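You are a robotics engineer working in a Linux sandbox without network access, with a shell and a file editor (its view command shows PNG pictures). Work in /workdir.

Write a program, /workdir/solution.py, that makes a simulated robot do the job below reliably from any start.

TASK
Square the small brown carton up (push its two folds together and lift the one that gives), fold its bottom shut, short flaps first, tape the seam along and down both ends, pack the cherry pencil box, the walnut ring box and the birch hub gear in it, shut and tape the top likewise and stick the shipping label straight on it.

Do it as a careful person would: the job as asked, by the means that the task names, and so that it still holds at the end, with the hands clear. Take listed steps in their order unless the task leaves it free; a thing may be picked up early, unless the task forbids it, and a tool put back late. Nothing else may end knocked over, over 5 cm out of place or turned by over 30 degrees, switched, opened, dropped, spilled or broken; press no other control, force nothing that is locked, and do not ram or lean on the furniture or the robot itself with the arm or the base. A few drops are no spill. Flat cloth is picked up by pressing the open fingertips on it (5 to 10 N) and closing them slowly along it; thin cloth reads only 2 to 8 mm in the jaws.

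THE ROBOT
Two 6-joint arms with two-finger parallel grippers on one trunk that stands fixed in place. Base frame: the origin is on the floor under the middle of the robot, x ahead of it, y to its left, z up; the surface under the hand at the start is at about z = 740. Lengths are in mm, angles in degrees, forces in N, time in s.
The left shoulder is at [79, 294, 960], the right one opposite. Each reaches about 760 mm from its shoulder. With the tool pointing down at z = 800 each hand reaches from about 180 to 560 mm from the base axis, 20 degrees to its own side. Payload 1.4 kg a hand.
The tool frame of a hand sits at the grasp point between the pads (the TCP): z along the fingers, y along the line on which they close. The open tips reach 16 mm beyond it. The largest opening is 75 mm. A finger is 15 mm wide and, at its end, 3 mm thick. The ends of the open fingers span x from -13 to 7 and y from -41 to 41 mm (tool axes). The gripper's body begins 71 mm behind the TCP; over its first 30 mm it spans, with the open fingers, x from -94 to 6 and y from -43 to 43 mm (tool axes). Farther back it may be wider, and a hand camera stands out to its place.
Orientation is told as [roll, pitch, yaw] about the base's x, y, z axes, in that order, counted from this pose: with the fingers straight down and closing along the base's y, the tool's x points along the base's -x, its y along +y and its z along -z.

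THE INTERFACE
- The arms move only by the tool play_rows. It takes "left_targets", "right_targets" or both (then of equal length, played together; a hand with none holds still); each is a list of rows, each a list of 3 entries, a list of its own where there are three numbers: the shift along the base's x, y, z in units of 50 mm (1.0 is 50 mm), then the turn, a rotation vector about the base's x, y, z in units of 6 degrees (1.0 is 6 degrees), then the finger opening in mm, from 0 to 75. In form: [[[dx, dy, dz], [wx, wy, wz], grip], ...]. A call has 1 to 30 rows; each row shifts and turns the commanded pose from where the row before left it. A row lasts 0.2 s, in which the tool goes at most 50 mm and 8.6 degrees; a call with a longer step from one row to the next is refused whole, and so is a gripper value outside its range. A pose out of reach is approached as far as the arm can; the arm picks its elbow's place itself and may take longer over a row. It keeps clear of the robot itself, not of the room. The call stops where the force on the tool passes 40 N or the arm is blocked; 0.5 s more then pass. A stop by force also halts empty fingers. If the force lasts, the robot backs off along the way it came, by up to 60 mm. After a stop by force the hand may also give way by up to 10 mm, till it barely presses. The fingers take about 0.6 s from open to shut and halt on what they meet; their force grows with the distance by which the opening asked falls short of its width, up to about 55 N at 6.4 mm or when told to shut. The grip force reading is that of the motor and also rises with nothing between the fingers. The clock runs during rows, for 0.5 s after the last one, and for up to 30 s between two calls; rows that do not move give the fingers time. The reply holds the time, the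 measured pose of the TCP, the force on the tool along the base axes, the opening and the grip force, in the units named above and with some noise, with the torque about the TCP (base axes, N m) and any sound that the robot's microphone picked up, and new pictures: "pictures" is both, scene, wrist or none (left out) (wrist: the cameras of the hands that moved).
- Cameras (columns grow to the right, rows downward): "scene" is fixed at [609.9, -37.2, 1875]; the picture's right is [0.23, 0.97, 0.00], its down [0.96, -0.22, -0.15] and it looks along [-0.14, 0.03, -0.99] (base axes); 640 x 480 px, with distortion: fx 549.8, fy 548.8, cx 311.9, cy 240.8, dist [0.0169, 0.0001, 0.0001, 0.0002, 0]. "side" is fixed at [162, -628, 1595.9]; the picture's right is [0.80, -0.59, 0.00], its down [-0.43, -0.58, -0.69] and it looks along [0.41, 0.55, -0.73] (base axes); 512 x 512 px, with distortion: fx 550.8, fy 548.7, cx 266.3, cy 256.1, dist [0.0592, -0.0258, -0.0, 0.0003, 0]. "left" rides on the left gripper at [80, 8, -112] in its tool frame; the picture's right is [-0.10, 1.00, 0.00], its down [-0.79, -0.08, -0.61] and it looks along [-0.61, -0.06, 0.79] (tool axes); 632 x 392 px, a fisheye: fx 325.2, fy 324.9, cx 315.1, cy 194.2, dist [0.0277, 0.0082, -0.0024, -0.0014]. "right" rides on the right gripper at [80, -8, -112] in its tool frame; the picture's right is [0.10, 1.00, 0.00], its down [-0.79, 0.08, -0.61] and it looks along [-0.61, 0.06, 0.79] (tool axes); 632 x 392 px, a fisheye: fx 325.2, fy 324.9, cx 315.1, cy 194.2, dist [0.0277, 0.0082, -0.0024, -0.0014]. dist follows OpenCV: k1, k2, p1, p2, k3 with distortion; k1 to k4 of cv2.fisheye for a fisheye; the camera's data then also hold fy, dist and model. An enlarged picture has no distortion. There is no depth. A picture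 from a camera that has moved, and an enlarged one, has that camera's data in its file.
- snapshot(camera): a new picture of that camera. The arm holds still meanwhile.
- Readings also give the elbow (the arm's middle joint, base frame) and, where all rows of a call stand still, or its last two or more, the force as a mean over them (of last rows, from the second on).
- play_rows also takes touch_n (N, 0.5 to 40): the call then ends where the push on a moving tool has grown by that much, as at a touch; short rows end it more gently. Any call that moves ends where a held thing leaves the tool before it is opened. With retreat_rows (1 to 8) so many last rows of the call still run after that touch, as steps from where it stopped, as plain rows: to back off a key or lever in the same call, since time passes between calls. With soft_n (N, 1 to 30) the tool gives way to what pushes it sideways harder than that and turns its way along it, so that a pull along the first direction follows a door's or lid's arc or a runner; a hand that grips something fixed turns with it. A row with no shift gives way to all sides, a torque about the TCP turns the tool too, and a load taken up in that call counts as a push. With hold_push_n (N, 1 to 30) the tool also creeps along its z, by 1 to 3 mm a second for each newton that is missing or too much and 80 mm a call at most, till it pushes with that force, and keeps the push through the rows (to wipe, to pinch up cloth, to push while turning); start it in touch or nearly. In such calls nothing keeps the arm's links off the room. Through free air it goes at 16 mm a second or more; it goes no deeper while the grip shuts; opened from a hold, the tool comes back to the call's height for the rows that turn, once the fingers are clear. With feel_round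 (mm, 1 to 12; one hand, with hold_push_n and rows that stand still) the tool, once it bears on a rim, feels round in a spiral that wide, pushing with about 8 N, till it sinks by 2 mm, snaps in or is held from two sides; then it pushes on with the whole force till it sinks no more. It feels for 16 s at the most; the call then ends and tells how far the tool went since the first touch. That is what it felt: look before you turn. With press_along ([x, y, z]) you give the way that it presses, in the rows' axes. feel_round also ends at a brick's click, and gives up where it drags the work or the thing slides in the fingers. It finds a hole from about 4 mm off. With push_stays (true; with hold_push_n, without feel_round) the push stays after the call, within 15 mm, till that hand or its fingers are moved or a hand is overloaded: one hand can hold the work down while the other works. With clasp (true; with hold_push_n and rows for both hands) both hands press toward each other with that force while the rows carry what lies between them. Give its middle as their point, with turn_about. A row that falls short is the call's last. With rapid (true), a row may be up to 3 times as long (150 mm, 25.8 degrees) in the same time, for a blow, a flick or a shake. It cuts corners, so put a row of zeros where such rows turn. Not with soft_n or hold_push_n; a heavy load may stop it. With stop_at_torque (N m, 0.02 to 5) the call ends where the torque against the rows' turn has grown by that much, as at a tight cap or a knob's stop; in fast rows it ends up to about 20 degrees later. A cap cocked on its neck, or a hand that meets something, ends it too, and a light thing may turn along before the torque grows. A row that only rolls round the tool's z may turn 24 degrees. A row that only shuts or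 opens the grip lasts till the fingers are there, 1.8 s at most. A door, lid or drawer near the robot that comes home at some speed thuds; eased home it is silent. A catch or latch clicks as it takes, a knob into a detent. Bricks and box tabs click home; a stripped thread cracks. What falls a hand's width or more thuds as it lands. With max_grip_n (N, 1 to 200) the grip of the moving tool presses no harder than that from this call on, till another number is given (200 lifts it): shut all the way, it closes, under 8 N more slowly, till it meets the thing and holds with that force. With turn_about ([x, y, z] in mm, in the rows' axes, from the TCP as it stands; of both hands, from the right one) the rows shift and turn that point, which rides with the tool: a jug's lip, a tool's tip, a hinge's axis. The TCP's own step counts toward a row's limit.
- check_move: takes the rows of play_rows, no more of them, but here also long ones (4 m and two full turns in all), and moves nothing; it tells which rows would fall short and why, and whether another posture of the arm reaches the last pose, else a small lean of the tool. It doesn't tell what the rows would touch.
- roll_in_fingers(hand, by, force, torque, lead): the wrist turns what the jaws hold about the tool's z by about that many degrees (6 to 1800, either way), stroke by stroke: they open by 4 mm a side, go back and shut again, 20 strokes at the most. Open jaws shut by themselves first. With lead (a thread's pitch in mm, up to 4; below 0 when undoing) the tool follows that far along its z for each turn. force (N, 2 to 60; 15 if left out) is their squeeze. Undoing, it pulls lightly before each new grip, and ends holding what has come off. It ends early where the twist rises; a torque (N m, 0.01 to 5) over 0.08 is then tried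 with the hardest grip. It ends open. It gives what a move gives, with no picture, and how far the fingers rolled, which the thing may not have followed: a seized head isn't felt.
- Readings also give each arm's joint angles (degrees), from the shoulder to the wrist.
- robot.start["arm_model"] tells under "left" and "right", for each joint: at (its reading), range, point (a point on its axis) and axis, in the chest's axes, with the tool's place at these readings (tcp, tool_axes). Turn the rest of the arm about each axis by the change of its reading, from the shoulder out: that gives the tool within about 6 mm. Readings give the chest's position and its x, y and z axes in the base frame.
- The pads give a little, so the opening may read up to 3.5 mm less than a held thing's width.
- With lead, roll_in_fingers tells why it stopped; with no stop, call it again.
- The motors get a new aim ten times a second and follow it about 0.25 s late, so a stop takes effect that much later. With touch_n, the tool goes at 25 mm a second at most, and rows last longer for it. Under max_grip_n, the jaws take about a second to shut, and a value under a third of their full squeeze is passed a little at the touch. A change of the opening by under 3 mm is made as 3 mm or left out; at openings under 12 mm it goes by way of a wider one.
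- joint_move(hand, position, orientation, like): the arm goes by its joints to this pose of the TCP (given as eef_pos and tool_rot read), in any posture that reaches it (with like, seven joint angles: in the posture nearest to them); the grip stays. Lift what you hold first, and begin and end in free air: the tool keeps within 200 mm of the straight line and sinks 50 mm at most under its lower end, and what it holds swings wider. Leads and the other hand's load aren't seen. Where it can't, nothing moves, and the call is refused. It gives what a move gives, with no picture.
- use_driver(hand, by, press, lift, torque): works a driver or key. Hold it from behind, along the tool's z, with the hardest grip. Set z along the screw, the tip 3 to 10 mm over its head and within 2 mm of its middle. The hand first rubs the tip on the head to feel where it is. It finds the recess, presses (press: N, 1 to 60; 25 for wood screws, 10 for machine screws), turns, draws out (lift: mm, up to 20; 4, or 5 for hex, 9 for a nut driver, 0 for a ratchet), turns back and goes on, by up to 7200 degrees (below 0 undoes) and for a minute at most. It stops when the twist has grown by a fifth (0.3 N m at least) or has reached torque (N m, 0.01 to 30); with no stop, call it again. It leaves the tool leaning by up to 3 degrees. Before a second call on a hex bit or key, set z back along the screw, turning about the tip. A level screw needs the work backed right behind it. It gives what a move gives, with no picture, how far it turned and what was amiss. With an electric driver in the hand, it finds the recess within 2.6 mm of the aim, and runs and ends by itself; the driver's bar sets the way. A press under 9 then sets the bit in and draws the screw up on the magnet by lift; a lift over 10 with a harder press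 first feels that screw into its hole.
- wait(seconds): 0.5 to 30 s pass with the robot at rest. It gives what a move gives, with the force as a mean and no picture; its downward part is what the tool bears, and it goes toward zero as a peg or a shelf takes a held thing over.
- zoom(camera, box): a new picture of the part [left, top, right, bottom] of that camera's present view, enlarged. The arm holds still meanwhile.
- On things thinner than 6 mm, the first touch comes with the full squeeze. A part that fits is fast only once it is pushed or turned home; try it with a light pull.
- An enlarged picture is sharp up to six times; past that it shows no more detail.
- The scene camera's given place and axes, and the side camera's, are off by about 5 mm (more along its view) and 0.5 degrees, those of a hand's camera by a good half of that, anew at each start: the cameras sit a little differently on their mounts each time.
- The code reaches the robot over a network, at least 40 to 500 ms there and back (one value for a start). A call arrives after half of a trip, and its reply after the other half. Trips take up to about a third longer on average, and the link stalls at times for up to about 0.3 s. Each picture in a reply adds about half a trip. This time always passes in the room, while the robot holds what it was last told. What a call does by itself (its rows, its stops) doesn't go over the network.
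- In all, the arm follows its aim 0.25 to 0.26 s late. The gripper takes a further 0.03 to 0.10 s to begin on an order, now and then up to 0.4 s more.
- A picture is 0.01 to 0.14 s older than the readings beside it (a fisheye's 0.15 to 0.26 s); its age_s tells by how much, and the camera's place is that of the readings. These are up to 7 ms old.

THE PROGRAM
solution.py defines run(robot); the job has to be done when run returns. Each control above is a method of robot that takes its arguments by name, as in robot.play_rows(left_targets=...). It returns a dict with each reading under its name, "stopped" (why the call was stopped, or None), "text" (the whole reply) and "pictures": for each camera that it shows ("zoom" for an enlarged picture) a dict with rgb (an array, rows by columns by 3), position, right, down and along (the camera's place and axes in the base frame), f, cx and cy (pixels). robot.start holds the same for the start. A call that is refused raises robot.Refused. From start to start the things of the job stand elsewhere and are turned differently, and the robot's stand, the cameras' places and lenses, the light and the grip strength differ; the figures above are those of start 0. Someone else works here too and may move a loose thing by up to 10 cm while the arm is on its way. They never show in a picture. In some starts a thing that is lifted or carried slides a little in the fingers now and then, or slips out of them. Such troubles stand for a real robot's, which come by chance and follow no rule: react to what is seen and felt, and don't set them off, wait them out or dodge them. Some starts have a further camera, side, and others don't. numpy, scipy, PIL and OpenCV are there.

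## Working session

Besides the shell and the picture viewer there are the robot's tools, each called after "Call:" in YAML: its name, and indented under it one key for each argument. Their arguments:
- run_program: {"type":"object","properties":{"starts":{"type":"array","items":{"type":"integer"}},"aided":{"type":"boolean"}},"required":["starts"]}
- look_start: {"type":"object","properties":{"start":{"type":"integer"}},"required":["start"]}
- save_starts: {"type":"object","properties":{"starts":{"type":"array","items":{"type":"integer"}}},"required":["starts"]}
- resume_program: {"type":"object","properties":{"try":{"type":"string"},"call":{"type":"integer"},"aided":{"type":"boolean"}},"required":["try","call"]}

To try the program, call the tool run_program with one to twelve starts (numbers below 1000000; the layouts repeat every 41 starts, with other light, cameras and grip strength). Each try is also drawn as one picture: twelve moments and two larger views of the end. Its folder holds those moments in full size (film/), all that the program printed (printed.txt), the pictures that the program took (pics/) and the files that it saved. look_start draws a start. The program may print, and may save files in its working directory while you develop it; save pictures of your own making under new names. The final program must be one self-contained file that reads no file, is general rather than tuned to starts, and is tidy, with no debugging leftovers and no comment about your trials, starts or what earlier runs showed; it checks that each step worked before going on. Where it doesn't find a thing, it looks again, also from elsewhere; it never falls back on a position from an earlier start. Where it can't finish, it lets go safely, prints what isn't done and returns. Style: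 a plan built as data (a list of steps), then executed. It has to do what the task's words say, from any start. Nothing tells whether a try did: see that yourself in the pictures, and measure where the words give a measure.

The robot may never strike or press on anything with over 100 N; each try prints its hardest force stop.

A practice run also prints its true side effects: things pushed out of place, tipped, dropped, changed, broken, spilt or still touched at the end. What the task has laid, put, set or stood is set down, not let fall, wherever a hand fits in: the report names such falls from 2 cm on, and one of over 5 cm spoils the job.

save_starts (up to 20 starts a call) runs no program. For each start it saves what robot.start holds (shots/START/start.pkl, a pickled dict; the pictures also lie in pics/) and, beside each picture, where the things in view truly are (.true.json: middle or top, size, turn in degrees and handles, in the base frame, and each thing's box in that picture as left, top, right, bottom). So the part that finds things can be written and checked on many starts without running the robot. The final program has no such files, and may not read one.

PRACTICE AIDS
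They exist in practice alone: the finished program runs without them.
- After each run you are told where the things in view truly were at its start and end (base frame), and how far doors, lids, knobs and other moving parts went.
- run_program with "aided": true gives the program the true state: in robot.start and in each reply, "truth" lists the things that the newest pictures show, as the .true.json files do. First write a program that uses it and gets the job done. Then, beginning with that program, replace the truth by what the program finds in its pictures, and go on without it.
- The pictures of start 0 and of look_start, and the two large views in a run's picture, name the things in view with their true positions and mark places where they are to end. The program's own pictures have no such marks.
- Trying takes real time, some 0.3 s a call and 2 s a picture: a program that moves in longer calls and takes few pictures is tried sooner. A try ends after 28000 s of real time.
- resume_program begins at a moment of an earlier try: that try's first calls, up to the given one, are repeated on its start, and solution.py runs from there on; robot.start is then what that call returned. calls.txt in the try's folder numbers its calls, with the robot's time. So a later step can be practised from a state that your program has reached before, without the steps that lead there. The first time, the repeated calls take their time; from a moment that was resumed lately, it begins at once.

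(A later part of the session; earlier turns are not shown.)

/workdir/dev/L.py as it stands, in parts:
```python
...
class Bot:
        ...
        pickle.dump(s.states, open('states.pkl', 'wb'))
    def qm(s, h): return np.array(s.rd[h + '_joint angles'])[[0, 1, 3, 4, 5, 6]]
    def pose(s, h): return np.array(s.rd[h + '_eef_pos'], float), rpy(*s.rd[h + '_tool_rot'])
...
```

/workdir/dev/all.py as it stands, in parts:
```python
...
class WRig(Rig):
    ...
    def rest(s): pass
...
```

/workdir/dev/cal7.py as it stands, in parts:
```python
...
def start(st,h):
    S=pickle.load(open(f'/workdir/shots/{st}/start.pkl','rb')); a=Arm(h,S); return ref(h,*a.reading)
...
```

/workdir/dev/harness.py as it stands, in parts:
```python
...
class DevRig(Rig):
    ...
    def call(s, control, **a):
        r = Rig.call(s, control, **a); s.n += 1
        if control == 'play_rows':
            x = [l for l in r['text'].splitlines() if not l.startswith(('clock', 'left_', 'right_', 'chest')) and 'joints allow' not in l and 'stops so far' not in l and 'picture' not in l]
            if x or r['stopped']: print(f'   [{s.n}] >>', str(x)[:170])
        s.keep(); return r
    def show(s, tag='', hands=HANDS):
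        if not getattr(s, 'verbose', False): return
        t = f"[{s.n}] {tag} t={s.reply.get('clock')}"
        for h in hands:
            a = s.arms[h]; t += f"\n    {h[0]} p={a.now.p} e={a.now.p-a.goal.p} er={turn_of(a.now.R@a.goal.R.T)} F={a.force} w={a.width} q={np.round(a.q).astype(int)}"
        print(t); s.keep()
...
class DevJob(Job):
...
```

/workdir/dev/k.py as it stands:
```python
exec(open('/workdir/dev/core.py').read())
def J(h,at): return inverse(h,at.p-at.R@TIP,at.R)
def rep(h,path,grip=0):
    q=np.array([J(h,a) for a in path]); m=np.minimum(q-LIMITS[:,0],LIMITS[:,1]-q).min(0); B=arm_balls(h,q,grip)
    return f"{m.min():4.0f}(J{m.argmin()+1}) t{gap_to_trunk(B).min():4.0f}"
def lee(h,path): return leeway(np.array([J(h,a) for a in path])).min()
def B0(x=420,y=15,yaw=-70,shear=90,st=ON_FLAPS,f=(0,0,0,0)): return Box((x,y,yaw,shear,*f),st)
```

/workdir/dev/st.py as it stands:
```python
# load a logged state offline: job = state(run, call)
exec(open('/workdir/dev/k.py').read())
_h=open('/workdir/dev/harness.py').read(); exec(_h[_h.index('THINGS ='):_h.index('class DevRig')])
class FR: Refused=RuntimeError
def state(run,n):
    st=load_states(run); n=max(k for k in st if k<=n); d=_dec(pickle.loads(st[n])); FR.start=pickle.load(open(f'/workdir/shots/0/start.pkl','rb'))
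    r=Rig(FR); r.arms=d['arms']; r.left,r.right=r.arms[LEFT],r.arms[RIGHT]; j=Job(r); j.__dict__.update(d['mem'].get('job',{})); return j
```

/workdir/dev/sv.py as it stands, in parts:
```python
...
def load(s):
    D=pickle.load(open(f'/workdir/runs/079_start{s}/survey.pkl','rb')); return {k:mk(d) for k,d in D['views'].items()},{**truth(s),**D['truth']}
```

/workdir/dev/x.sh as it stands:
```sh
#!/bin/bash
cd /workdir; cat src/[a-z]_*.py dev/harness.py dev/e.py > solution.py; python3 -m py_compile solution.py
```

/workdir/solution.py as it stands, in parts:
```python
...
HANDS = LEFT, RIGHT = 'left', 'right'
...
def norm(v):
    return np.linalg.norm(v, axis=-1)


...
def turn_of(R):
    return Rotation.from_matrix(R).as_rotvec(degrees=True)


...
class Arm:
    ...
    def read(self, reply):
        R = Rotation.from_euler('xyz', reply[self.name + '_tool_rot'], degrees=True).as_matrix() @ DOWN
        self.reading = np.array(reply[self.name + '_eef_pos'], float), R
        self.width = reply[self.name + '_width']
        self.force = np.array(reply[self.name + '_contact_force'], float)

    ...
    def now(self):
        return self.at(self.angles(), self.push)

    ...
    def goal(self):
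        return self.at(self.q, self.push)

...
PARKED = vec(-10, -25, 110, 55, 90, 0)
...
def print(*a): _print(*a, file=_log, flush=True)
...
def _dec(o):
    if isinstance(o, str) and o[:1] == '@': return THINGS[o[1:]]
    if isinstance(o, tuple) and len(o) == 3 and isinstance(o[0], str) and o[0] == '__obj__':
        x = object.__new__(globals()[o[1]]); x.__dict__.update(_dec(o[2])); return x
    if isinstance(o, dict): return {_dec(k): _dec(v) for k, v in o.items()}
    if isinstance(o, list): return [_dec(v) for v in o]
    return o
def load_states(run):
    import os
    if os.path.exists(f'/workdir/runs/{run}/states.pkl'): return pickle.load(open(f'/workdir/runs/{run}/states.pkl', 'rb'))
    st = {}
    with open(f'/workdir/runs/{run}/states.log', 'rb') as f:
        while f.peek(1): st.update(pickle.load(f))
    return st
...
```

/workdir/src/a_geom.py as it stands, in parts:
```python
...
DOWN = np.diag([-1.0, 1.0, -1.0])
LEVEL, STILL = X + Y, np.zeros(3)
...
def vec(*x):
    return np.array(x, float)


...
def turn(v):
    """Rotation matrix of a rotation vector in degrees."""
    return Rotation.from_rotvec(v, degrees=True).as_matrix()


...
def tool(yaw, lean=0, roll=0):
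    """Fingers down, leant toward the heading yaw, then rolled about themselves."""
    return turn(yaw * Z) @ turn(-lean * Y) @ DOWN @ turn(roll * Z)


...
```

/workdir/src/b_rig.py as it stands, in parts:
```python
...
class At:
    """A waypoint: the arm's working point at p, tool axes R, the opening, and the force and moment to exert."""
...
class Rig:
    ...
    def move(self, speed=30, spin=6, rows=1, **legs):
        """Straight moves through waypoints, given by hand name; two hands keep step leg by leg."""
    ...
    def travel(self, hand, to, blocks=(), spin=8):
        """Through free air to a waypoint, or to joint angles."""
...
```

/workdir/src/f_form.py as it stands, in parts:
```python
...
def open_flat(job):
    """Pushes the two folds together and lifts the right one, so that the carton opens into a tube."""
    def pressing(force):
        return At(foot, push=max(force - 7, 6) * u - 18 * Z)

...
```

```bash
cd /workdir; cat > dev/of1.py <<'E'
exec(open('/workdir/dev/st.py').read())
import re
for s in sys.argv[2:]:
    run=f'{sys.argv[1]}_start{s}'; st=load_states(run); L=open(f'runs/{run}/log.txt').read()
    stops=[(int(a),b[:18]) for a,b in re.findall(r'\[(\d+)\] >> \[.stopped[^:]*: ([^;]*)',L)]
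    print(s,'stops',stops)
    for h in HANDS:
        o=[];last=-99
        for n in sorted(k for k in st if k>0):
            a=_dec(pickle.loads(st[n]))['arms'][h]
            if norm(a.q-PARKED)<6:
                e=(a.now.p-a.goal.p,turn_of(a.now.R@a.goal.R.T))
                if n-last>1: o.append(None)
                o[-1]=f'{n}:{norm(e[0]):.0f}/{norm(e[1]):.1f}'; last=n
        print('   ',h,' '.join(o))
E
python3 dev/of1.py 097 44 46 55 64 72 58 49| cut -c1-300; grep -rl joint_move runs/*/solution.py | head -3
```

```text
44 stops [(82, 'the held thing lef')]
    left 7:4/0.4 30:2/0.3 44:3/0.2 87:2/0.5 104:2/0.4 144:2/0.6 164:4/0.3 207:2/0.5 277:8/0.6 426:2/0.6 625:5/0.5 824:7/0.8
    right 14:4/0.4 37:4/0.3 94:1/0.1 145:4/0.6 165:3/0.5 208:4/0.3 276:4/2.2 338:2/0.5 427:3/0.5 682:2/0.4 761:4/0.6 803:3/0.7 824:3/0.6
46 stops [(774, 'the force on the t')]
    left 7:2/0.5 25:1/0.4 47:2/0.3 61:2/0.1 120:2/0.7 138:1/0.5 181:1/1.0 251:9/1.0 406:5/0.7 597:5/0.4 781:1/0.1 800:2/0.3 817:2/0.3
    right 14:2/0.5 32:2/0.4 54:3/0.1 121:4/0.9 139:0/0.3 182:2/0.4 250:2/0.9 320:2/0.6 407:3/0.2 654:2/0.9 734:3/0.3 755:2/0.2 785:8/0.8 791:7/1.8 804:4/0.8 810:5/1.7 817:2/1.5
55 stops []
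    left 7:2/0.6 29:2/0.5 43:2/0.4 84:1/1.2 104:1/0.4 147:1/0.5 219:8/1.1 359:5/0.3 549:2/0.2 745:7/0.9
    right 14:1/0.2 36:4/0.2 85:8/1.0 105:2/0.3 148:3/0.5 218:5/1.5 276:2/0.7 360:2/0.5 606:4/1.5 687:5/0.4 724:1/0.4 745:3/0.3
64 stops [(286, 'the held thing lef')]
    left 7:2/0.3 29:3/0.3 43:1/0.4 82:4/0.7 102:2/0.3 145:5/1.1 213:9/1.3 294:10/1.8 311:10/2.1 319:10/1.9 331:10/1.6 339:11/1.8 351:8/1.6 359:10/1.9 487:7/1.1
    right 14:2/0.6 36:2/0.4 83:4/0.9 103:4/0.4 146:4/0.5 212:3/1.7 270:2/0.9 301:8/2.2 315:6/2.3 335:7/1.8 355:8/2.1 369:8/2.0 403:3/2.8 487:5/2.7
72 stops [(682, 'the held thing lef')]
    left 7:2/0.6 29:3/0.6 43:1/0.3 62:4/1.2 82:2/1.2 125:2/0.3 210:5/0.4 341:4/0.5 528:2/0.6 687:1/0.2 704:2/0.4 794:0/0.2 817:0/0.5 838:2/0.4
    right 14:2/0.5 36:3/0.5 63:2/0.5 83:1/0.1 126:1/0.3 209:6/2.4 267:5/0.7 342:3/0.5 585:5/1.0 663:4/0.8 694:6/1.1 708:6/2.1 712:7/2.7 739:7/2.1 781:8/2.0 798:8/2.2 804:8/2.2 821:7/2.1 827:6/2.1 838:7/3.0
58 stops [(64, 'the held thing lef'), (348, 'the arm was blocke')]
    left 7:1/0.3 29:1/0.2 43:2/0.5 69:3/0.2 86:1/0.4 129:2/0.3 149:3/0.8 192:2/0.2 264:4/0.4 407:9/1.8 564:13/1.4 594:14/2.2 645:6/1.4
    right 14:2/0.2 36:1/0.1 76:1/0.1 130:3/0.3 150:2/0.4 193:2/0.4 263:2/0.9 325:4/0.9 408:3/0.3 645:0/0.0
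49 stops [(98, 'the arm was blocke'), (125, 'the arm was blocke'), (172, 'the arm was blocke'), (199, 'the arm was blocke'), (226, 'the arm was blocke')]
    left 7:2/0.4 29:3/0.7 43:2/0.3 62:8/2.5 81:2/0.5 108:8/1.6 135:7/0.7 155:5/0.5 182:5/0.4 209:8/1.4 234:5/0.8
    right 14:3/0.6 36:4/0.9 63:1/0.4 82:2/0.2 109:10/1.4 136:11/1.6 156:11/1.5 183:10/1.4 210:10/1.6 234:11/1.6
```

```bash
cd /workdir; cat > dev/e.py <<'E'
def exp(robot):
    j = DevJob(robot); r = j.rig; r.verbose = True
    def jm(hand):
        a = r.arms[hand]; p, R = a.sent; t0 = r.reply.get('clock')
        try:
            rep = r.call('joint_move', hand=hand, position=p.tolist(), orientation=Rotation.from_matrix(R @ DOWN.T).as_euler('xyz', degrees=True).tolist(), like=r.reply[hand + '_joint angles'])
            print(rep['text'][:300].replace('\n', ' | '), '...', rep['text'][-300:].replace('\n', ' | '))
        except Fault as f: print(f)
        r.rested = False; r.rest(); r.show('jm ' + hand)
    print([k for k in robot.start])
    r.travel(RIGHT, PARKED); r.travel(LEFT, PARKED); r.rest(); r.show('parked')
    jm(RIGHT)
    r.right.sent = r.right.sent[0] + vec(10, 8, -10), turn(vec(2, 2, 0)) @ r.right.sent[1]
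    r.travel(RIGHT, At(vec(400, -300, 950), tool(0, 20))); r.rest(); r.show('offset')
    r.travel(LEFT, At(vec(300, 200, 800), tool(0, 20), 0)); r.move(5, left=At(vec(300, 200, 742))); r.move(rows=4, left=At(push=-15 * Z)); r.rest(); r.show('pressing')
    jm(RIGHT)
    r.move(10, right=At(vec(400, -330, 900))); r.rest(); r.show('moved')
    jm(LEFT)
    r.move(rows=3, left=At(push=STILL)); r.move(10, left=At(vec(300, 200, 800))); r.rest(); r.show('up')
    r.move(10, right=At(vec(400, -300, 950)), left=At(vec(300, 230, 830))); r.rest(); r.show('both')
E
bash dev/x.sh; python3 - <<'E'
import pickle
d=pickle.load(open('/workdir/shots/0/start.pkl','rb')); print([k for k in d])
E
```

```text
['stopped', 'text', 'clock', 'left_eef_pos', 'left_tool_rot', 'left_contact_force', 'left_moment', 'left_width', 'left_grip_force', 'left_joint angles', 'left_elbow', 'right_eef_pos', 'right_tool_rot', 'right_contact_force', 'right_moment', 'right_width', 'right_grip_force', 'right_joint angles', 'right_elbow', 'chest position', 'chest axes', 'pictures', 'arm_model']
```

Call:
run_program:
  starts: [0]
  aided: true

```text
start 0: the program ran to its end; ended at 18 s after 9 calls; force stops 0; side effects: none; picture: runs/098_start0/film.png
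truly, at the start (base frame, mm): small brown carton middle [480.0, 52.0, 742.0], turned -83.0 degrees; cherry pencil box middle [389.0, 367.0, 757.0], turned -107.0 degrees; small brown carton inside top [436.0, 47.0, 818.0], turned -83.0 degrees; walnut ring box middle [274.0, 105.0, 760.0], turned -179.0 degrees; birch hub gear middle [512.0, 337.0, 754.0], turned 19.0 degrees; shipping label middle [649.0, -378.0, 815.0], turned -116.0 degrees; small brown carton left bottom flap middle [391.0, 77.0, 748.0], turned to 0.0 degrees (shut 90.0, open 0.0); small brown carton back bottom flap middle [411.0, -107.0, 751.0], turned to 0.0 degrees (shut 90.0, open 0.0); small brown carton front bottom flap middle [392.0, 41.0, 742.0], turned to 0.0 degrees (shut 90.0, open 0.0); small brown carton right bottom flap middle [419.0, -142.0, 744.0], turned to -0.0 degrees (shut 90.0, open 0.0); small brown carton left wall middle [476.0, 87.0, 748.0], turned to 2.0 degrees (shut 90.0, open 0.0); small brown carton back wall middle [499.0, -96.0, 751.0], turned to 178.0 degrees (shut 90.0, open 0.0); small brown carton left top flap middle [560.0, 98.0, 748.0], turned to 0.0 degrees (shut 90.0, open 0.0); small brown carton right wall middle [503.0, -131.0, 744.0], turned to 2.0 degrees (shut 90.0, open 0.0); small brown carton front top flap middle [568.0, 64.0, 742.0], turned to 0.0 degrees (shut 90.0, open 0.0); small brown carton back top flap middle [587.0, -85.0, 751.0], turned to 0.0 degrees (shut 90.0, open 0.0)
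truly, at the end (base frame, mm): small brown carton middle [480.0, 52.0, 742.0], turned -83.0 degrees; cherry pencil box middle [389.0, 367.0, 757.0], turned -107.0 degrees; small brown carton inside top [436.0, 47.0, 818.0], turned -83.0 degrees; walnut ring box middle [274.0, 105.0, 760.0], turned -179.0 degrees; birch hub gear middle [512.0, 337.0, 754.0], turned 19.0 degrees; shipping label middle [649.0, -378.0, 815.0], turned -116.0 degrees; small brown carton left bottom flap middle [391.0, 77.0, 748.0], turned to 0.0 degrees (shut 90.0, open 0.0); small brown carton front bottom flap middle [392.0, 41.0, 742.0], turned to 0.0 degrees (shut 90.0, open 0.0); small brown carton left wall middle [476.0, 87.0, 748.0], turned to 2.0 degrees (shut 90.0, open 0.0); red tape gun middle [405.0, -470.0, 769.0], turned -4.0 degrees; small brown carton right bottom flap middle [419.0, -142.0, 744.0], turned to -0.0 degrees (shut 90.0, open 0.0); small brown carton left top flap middle [560.0, 98.0, 748.0], turned to 0.0 degrees (shut 90.0, open 0.0); small brown carton back bottom flap middle [411.0, -107.0, 751.0], turned to 0.0 degrees (shut 90.0, open 0.0); small brown carton front top flap middle [568.0, 64.0, 742.0], turned to 0.0 degrees (shut 90.0, open 0.0); small brown carton right wall middle [503.0, -131.0, 744.0], turned to 2.0 degrees (shut 90.0, open 0.0); small brown carton back wall middle [499.0, -96.0, 751.0], turned to 178.0 degrees (shut 90.0, open 0.0)
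truly, parts that move: small brown carton left bottom flap turns from 90 (shut) to 0 (open) degrees: 0 at the start, 0 to 0 on the way, 0 at the end; small brown carton back bottom flap turns from 90 (shut) to 0 (open) degrees: 0 at the start, 0 to 0 on the way, 0 at the end; small brown carton front bottom flap turns from 90 (shut) to 0 (open) degrees: 0 at the start, 0 to 0 on the way, 0 at the end; small brown carton right bottom flap turns from 90 (shut) to 0 (open) degrees: -0 at the start, -0 to -0 on the way, -0 at the end; small brown carton left wall turns from 90 (shut) to 0 (open) degrees: 2 at the start, 2 to 2 on the way, 2 at the end; small brown carton back wall turns from 90 (shut) to 0 (open) degrees: 178 at the start, 178 to 178 on the way, 178 at the end; small brown carton left top flap turns from 90 (shut) to 0 (open) degrees: 0 at the start, 0 to 0 on the way, 0 at the end; small brown carton right wall turns from 90 (shut) to 0 (open) degrees: 2 at the start, 2 to 2 on the way, 2 at the end
```

```bash
cd /workdir; cat runs/098_start0/log.txt | cut -c1-650; cat runs/098_start0/calls.txt | tr '\n' ';'
```

```text
['stopped', 'text', 'clock', 'left_eef_pos', 'left_tool_rot', 'left_contact_force', 'left_moment', 'left_width', 'left_grip_force', 'left_joint angles', 'left_elbow', 'right_eef_pos', 'right_tool_rot', 'right_contact_force', 'right_moment', 'right_width', 'right_grip_force', 'right_joint angles', 'right_elbow', 'chest position', 'chest axes', 'truth', 'pictures', 'arm_model']
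[3] parked t=7.5
    l p=[337 346.2 1058.7] e=[0.6 -2.6 1] er=[-0.3 -0.1 -0.4] F=[1.7 -0.2 2] w=75.1 q=[-10 -25 110  55  90   0]
    r p=[336.5 -351.8 1057.8] e=[0.2 -3.1 0.1] er=[-0.4 0 -0.3] F=[2.1 0.3 2.3] w=75.1 q=[-10 -25 110  55  90   0]
clock: 8.4 | left_eef_pos: [326.2, 344.4, 1071.9] | left_tool_rot: [-0.4, -40.7, 9.9] | left_contact_force: [0.8, 0.4, 1.8] | left_moment: [-0.06, 0.04, 0.05] | left_width: 75.1 | left_grip_force: 0.0 | left_joint angles: [-9.6, -25.0, 0.0, 109.4, 54.9, 89.9, 0.3] | left_elbow: [-30.0, 285.1, 1198.9] | right_eef_pos: ... t_force: [2.3, 0.7, 2.5] | right_moment: [0.02, 0.07, -0.02] | right_width: 75.1 | right_grip_force: 0.1 | right_joint angles: [-10.4, -25.0, 0.0, 109.7, 54.6, 90.3, -0.3] | right_elbow: [-30.0, -283.0, 1199.0] | chest position: [-0.2, -0.2, 960.0] | chest axes: [[1.0, 0.0, 0.0], [0.0, 1.0, 0.0], [0.0, 0.0, 1.0]]
[5] jm right t=9.8
    l p=[336.9 346.3 1058.6] e=[0.5 -2.4 0.9] er=[-0.3 -0.1 -0.3] F=[1.3 -0.5 2.4] w=75.1 q=[-10 -25 110  55  90   0]
    r p=[336.4 -351.9 1057.6] e=[0.1 -3.2 -0.1] er=[-0.4 0 -0.3] F=[1.6 0.4 1.8] w=75.1 q=[-10 -25 110  55  90   0]
[7] offset t=12.9
    l p=[336.8 346.3 1058.4] e=[0.5 -2.4 0.7] er=[-0.2 -0.1 -0.2] F=[1.5 -0.4 1.4] w=75.1 q=[-10 -25 110  55  90   0]
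    r p=[392.5 -305.7 957.4] e=[-7.5 -5.7 7.4] er=[-0.1 -1.9 -0.3] F=[-3.2 -0.1 -2] w=75.1 q=[  0   4 104  52  90   0]
   [9] >> ["left hand out of reach, approached as far as the arm can: row 6 (row 6: the arm would meet the robot's body; short by 3.0 mm and 0.0 degrees)"]
Traceback (most recent call last):
  File "solution.py", line 2374, in run
    try: exp(robot)
         ~~~^^^^^^^
  File "solution.py", line 2405, in exp
    r.travel(LEFT, At(vec(300, 200, 800), tool(0, 20), 0)); r.move(5, left=At(vec(300, 200, 742))); r.move(rows=4, left=At(push=-15 * Z)); r.rest(); r.show('pressing')
                                                            ~~~~~~^^^^^^^^^^^^^^^^^^^^^^^^^^^^^^^^
  File "solution.py", line 401, in move
    self.play(paths)
    ~~~~~~~~~^^^^^^^
  File "solution.py", line 442, in play
    raise Fault(f'the {short[1]} arm cannot reach there')
<run_path>.Fault: the left arm cannot reach there

1 3.5 s play_rows;2 6.0 s play_rows;3 7.5 s wait;4 8.4 s joint_move;5 9.8 s wait;6 11.5 s play_rows;7 12.9 s wait;8 15.5 s play_rows;9 17.4 s play_rows;
```

```bash
cd /workdir; sed -i 's/vec(300, 200, 800)/vec(380, 235, 800)/g; s/vec(300, 200, 742)/vec(380, 235, 742)/; s/vec(300, 230, 830)/vec(380, 260, 830)/; /print(\[k for k in robot.start\])/d; s/print(rep\[.text.\]\[:300\].*/print(rep["stopped"], rep["clock"])/' dev/e.py; bash dev/x.sh
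```

```text
(no output)
```

Call:
run_program:
  starts: [0]
  aided: true

```text
start 0: the program ran to its end; ended at 38 s after 22 calls; force stops 0; side effects: none; picture: runs/099_start0/film.png
truly, at the start (base frame, mm): small brown carton middle [480.0, 52.0, 742.0], turned -83.0 degrees; cherry pencil box middle [389.0, 367.0, 757.0], turned -107.0 degrees; small brown carton inside top [436.0, 47.0, 818.0], turned -83.0 degrees; walnut ring box middle [274.0, 105.0, 760.0], turned -179.0 degrees; birch hub gear middle [512.0, 337.0, 754.0], turned 19.0 degrees; shipping label middle [649.0, -378.0, 815.0], turned -116.0 degrees; small brown carton left bottom flap middle [391.0, 77.0, 748.0], turned to 0.0 degrees (shut 90.0, open 0.0); small brown carton back bottom flap middle [411.0, -107.0, 751.0], turned to 0.0 degrees (shut 90.0, open 0.0); small brown carton front bottom flap middle [392.0, 41.0, 742.0], turned to 0.0 degrees (shut 90.0, open 0.0); small brown carton right bottom flap middle [419.0, -142.0, 744.0], turned to -0.0 degrees (shut 90.0, open 0.0); small brown carton left wall middle [476.0, 87.0, 748.0], turned to 2.0 degrees (shut 90.0, open 0.0); small brown carton back wall middle [499.0, -96.0, 751.0], turned to 178.0 degrees (shut 90.0, open 0.0); small brown carton left top flap middle [560.0, 98.0, 748.0], turned to 0.0 degrees (shut 90.0, open 0.0); small brown carton right wall middle [503.0, -131.0, 744.0], turned to 2.0 degrees (shut 90.0, open 0.0); small brown carton front top flap middle [568.0, 64.0, 742.0], turned to 0.0 degrees (shut 90.0, open 0.0); small brown carton back top flap middle [587.0, -85.0, 751.0], turned to 0.0 degrees (shut 90.0, open 0.0)
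truly, at the end (base frame, mm): small brown carton middle [480.0, 52.0, 742.0], turned -83.0 degrees; cherry pencil box middle [389.0, 367.0, 757.0], turned -107.0 degrees; small brown carton inside top [436.0, 47.0, 818.0], turned -83.0 degrees; walnut ring box middle [274.0, 105.0, 760.0], turned -179.0 degrees; birch hub gear middle [512.0, 337.0, 754.0], turned 19.0 degrees; shipping label middle [649.0, -378.0, 815.0], turned -116.0 degrees; small brown carton left bottom flap middle [391.0, 77.0, 748.0], turned to 0.0 degrees (shut 90.0, open 0.0); small brown carton left wall middle [476.0, 87.0, 748.0], turned to 2.0 degrees (shut 90.0, open 0.0); small brown carton front bottom flap middle [392.0, 41.0, 742.0], turned to 0.0 degrees (shut 90.0, open 0.0); red tape gun middle [405.0, -470.0, 769.0], turned -4.0 degrees; small brown carton left top flap middle [560.0, 98.0, 748.0], turned to 0.0 degrees (shut 90.0, open 0.0); small brown carton right bottom flap middle [419.0, -142.0, 744.0], turned to -0.0 degrees (shut 90.0, open 0.0); small brown carton back bottom flap middle [411.0, -107.0, 751.0], turned to 0.0 degrees (shut 90.0, open 0.0); small brown carton front top flap middle [568.0, 64.0, 742.0], turned to 0.0 degrees (shut 90.0, open 0.0); small brown carton right wall middle [503.0, -131.0, 744.0], turned to 2.0 degrees (shut 90.0, open 0.0); small brown carton back wall middle [499.0, -96.0, 751.0], turned to 178.0 degrees (shut 90.0, open 0.0)
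truly, parts that move: small brown carton left bottom flap turns from 90 (shut) to 0 (open) degrees: 0 at the start, 0 to 0 on the way, 0 at the end; small brown carton back bottom flap turns from 90 (shut) to 0 (open) degrees: 0 at the start, 0 to 0 on the way, 0 at the end; small brown carton front bottom flap turns from 90 (shut) to 0 (open) degrees: 0 at the start, 0 to 0 on the way, 0 at the end; small brown carton right bottom flap turns from 90 (shut) to 0 (open) degrees: -0 at the start, -0 to -0 on the way, -0 at the end; small brown carton left wall turns from 90 (shut) to 0 (open) degrees: 2 at the start, 2 to 2 on the way, 2 at the end; small brown carton back wall turns from 90 (shut) to 0 (open) degrees: 178 at the start, 178 to 178 on the way, 178 at the end; small brown carton left top flap turns from 90 (shut) to 0 (open) degrees: 0 at the start, 0 to 0 on the way, 0 at the end; small brown carton right wall turns from 90 (shut) to 0 (open) degrees: 2 at the start, 2 to 2 on the way, 2 at the end
```

```bash
cd /workdir; tail -n +8 runs/099_start0/log.txt | cut -c1-150
```

```text
[7] offset t=12.9
    l p=[336.9 346.7 1058.1] e=[0.5 -2 0.4] er=[-0.1 0.3 -0.3] F=[2.1 -0.8 1.9] w=75.1 q=[-10 -25 110  55  90   0]
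    r p=[392.9 -305.9 958.1] e=[-7.1 -5.9 8.1] er=[-0.4 -1.9 0.5] F=[-2.7 -0.2 -2] w=75.1 q=[  0   4 104  52  90   0]
[11] pressing t=21.6
    l p=[381.4 234.3 745.9] e=[1.4 -0.7 3.9] er=[-0.3 -0 0] F=[0.3 -1.1 20.1] w=0.0 q=[ 12  24 133   3  94  12]
    r p=[394.4 -305.5 959.1] e=[-5.6 -5.5 9.1] er=[-0.4 -2.1 0.6] F=[-4.2 0 -1.8] w=75.1 q=[  0   4 104  52  90   0]
None 22.6
[13] jm right t=23.9
    l p=[381.5 234.2 745.9] e=[1.5 -0.8 3.9] er=[-0.3 -0.1 0] F=[0.6 0 21.7] w=0.0 q=[ 12  24 133   3  94  12]
    r p=[402.3 -299.8 948.7] e=[2.3 0.2 -1.3] er=[-0.2 -0.3 1.1] F=[-3.5 -0.5 -2.1] w=75.1 q=[  0   4 104  52  90   0]
[15] moved t=27.3
    l p=[381.5 234.2 745.9] e=[1.5 -0.8 3.9] er=[-0.3 -0.1 0] F=[-0.4 0.3 22.1] w=0.0 q=[ 12  24 133   3  94  12]
    r p=[400.1 -327.7 898.6] e=[0.1 2.3 -1.4] er=[-0 0.1 0.1] F=[-0.4 1.4 1] w=75.1 q=[ -5   6 113  41  88  -5]
None 28.2
[17] jm left t=29.7
    l p=[381.1 233.7 745.9] e=[1.1 -1.3 3.9] er=[-0.3 -0 0] F=[-0.8 0.5 21.5] w=0.0 q=[ 12  24 133   3  94  12]
    r p=[399.9 -327.8 898.2] e=[-0.1 2.2 -1.8] er=[-0 0.1 0.1] F=[0.6 0.9 2] w=75.1 q=[ -5   6 113  41  88  -5]
[20] up t=34.4
    l p=[378.7 234.4 798.8] e=[-1.3 -0.6 -1.2] er=[-0.2 0.3 -0] F=[0.2 0.3 -2.1] w=0.0 q=[ 12  14 129  17  94  12]
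    r p=[399.2 -328 897.5] e=[-0.8 2 -2.5] er=[0.1 0.2 0.1] F=[-0.4 0.5 1.7] w=75.1 q=[ -5   6 113  41  88  -5]
[22] both t=37.7
    l p=[379.4 260.8 829.6] e=[-0.6 0.8 -0.4] er=[-0.2 0.4 -0.1] F=[1.1 -1 -2.6] w=0.0 q=[  8   9 127  24  93   7]
    r p=[399.4 -300.4 951] e=[-0.6 -0.4 1] er=[-0 0.2 -0.2] F=[-0.1 -0.3 -2.4] w=75.1 q=[  0   4 104  52  90   0]
```

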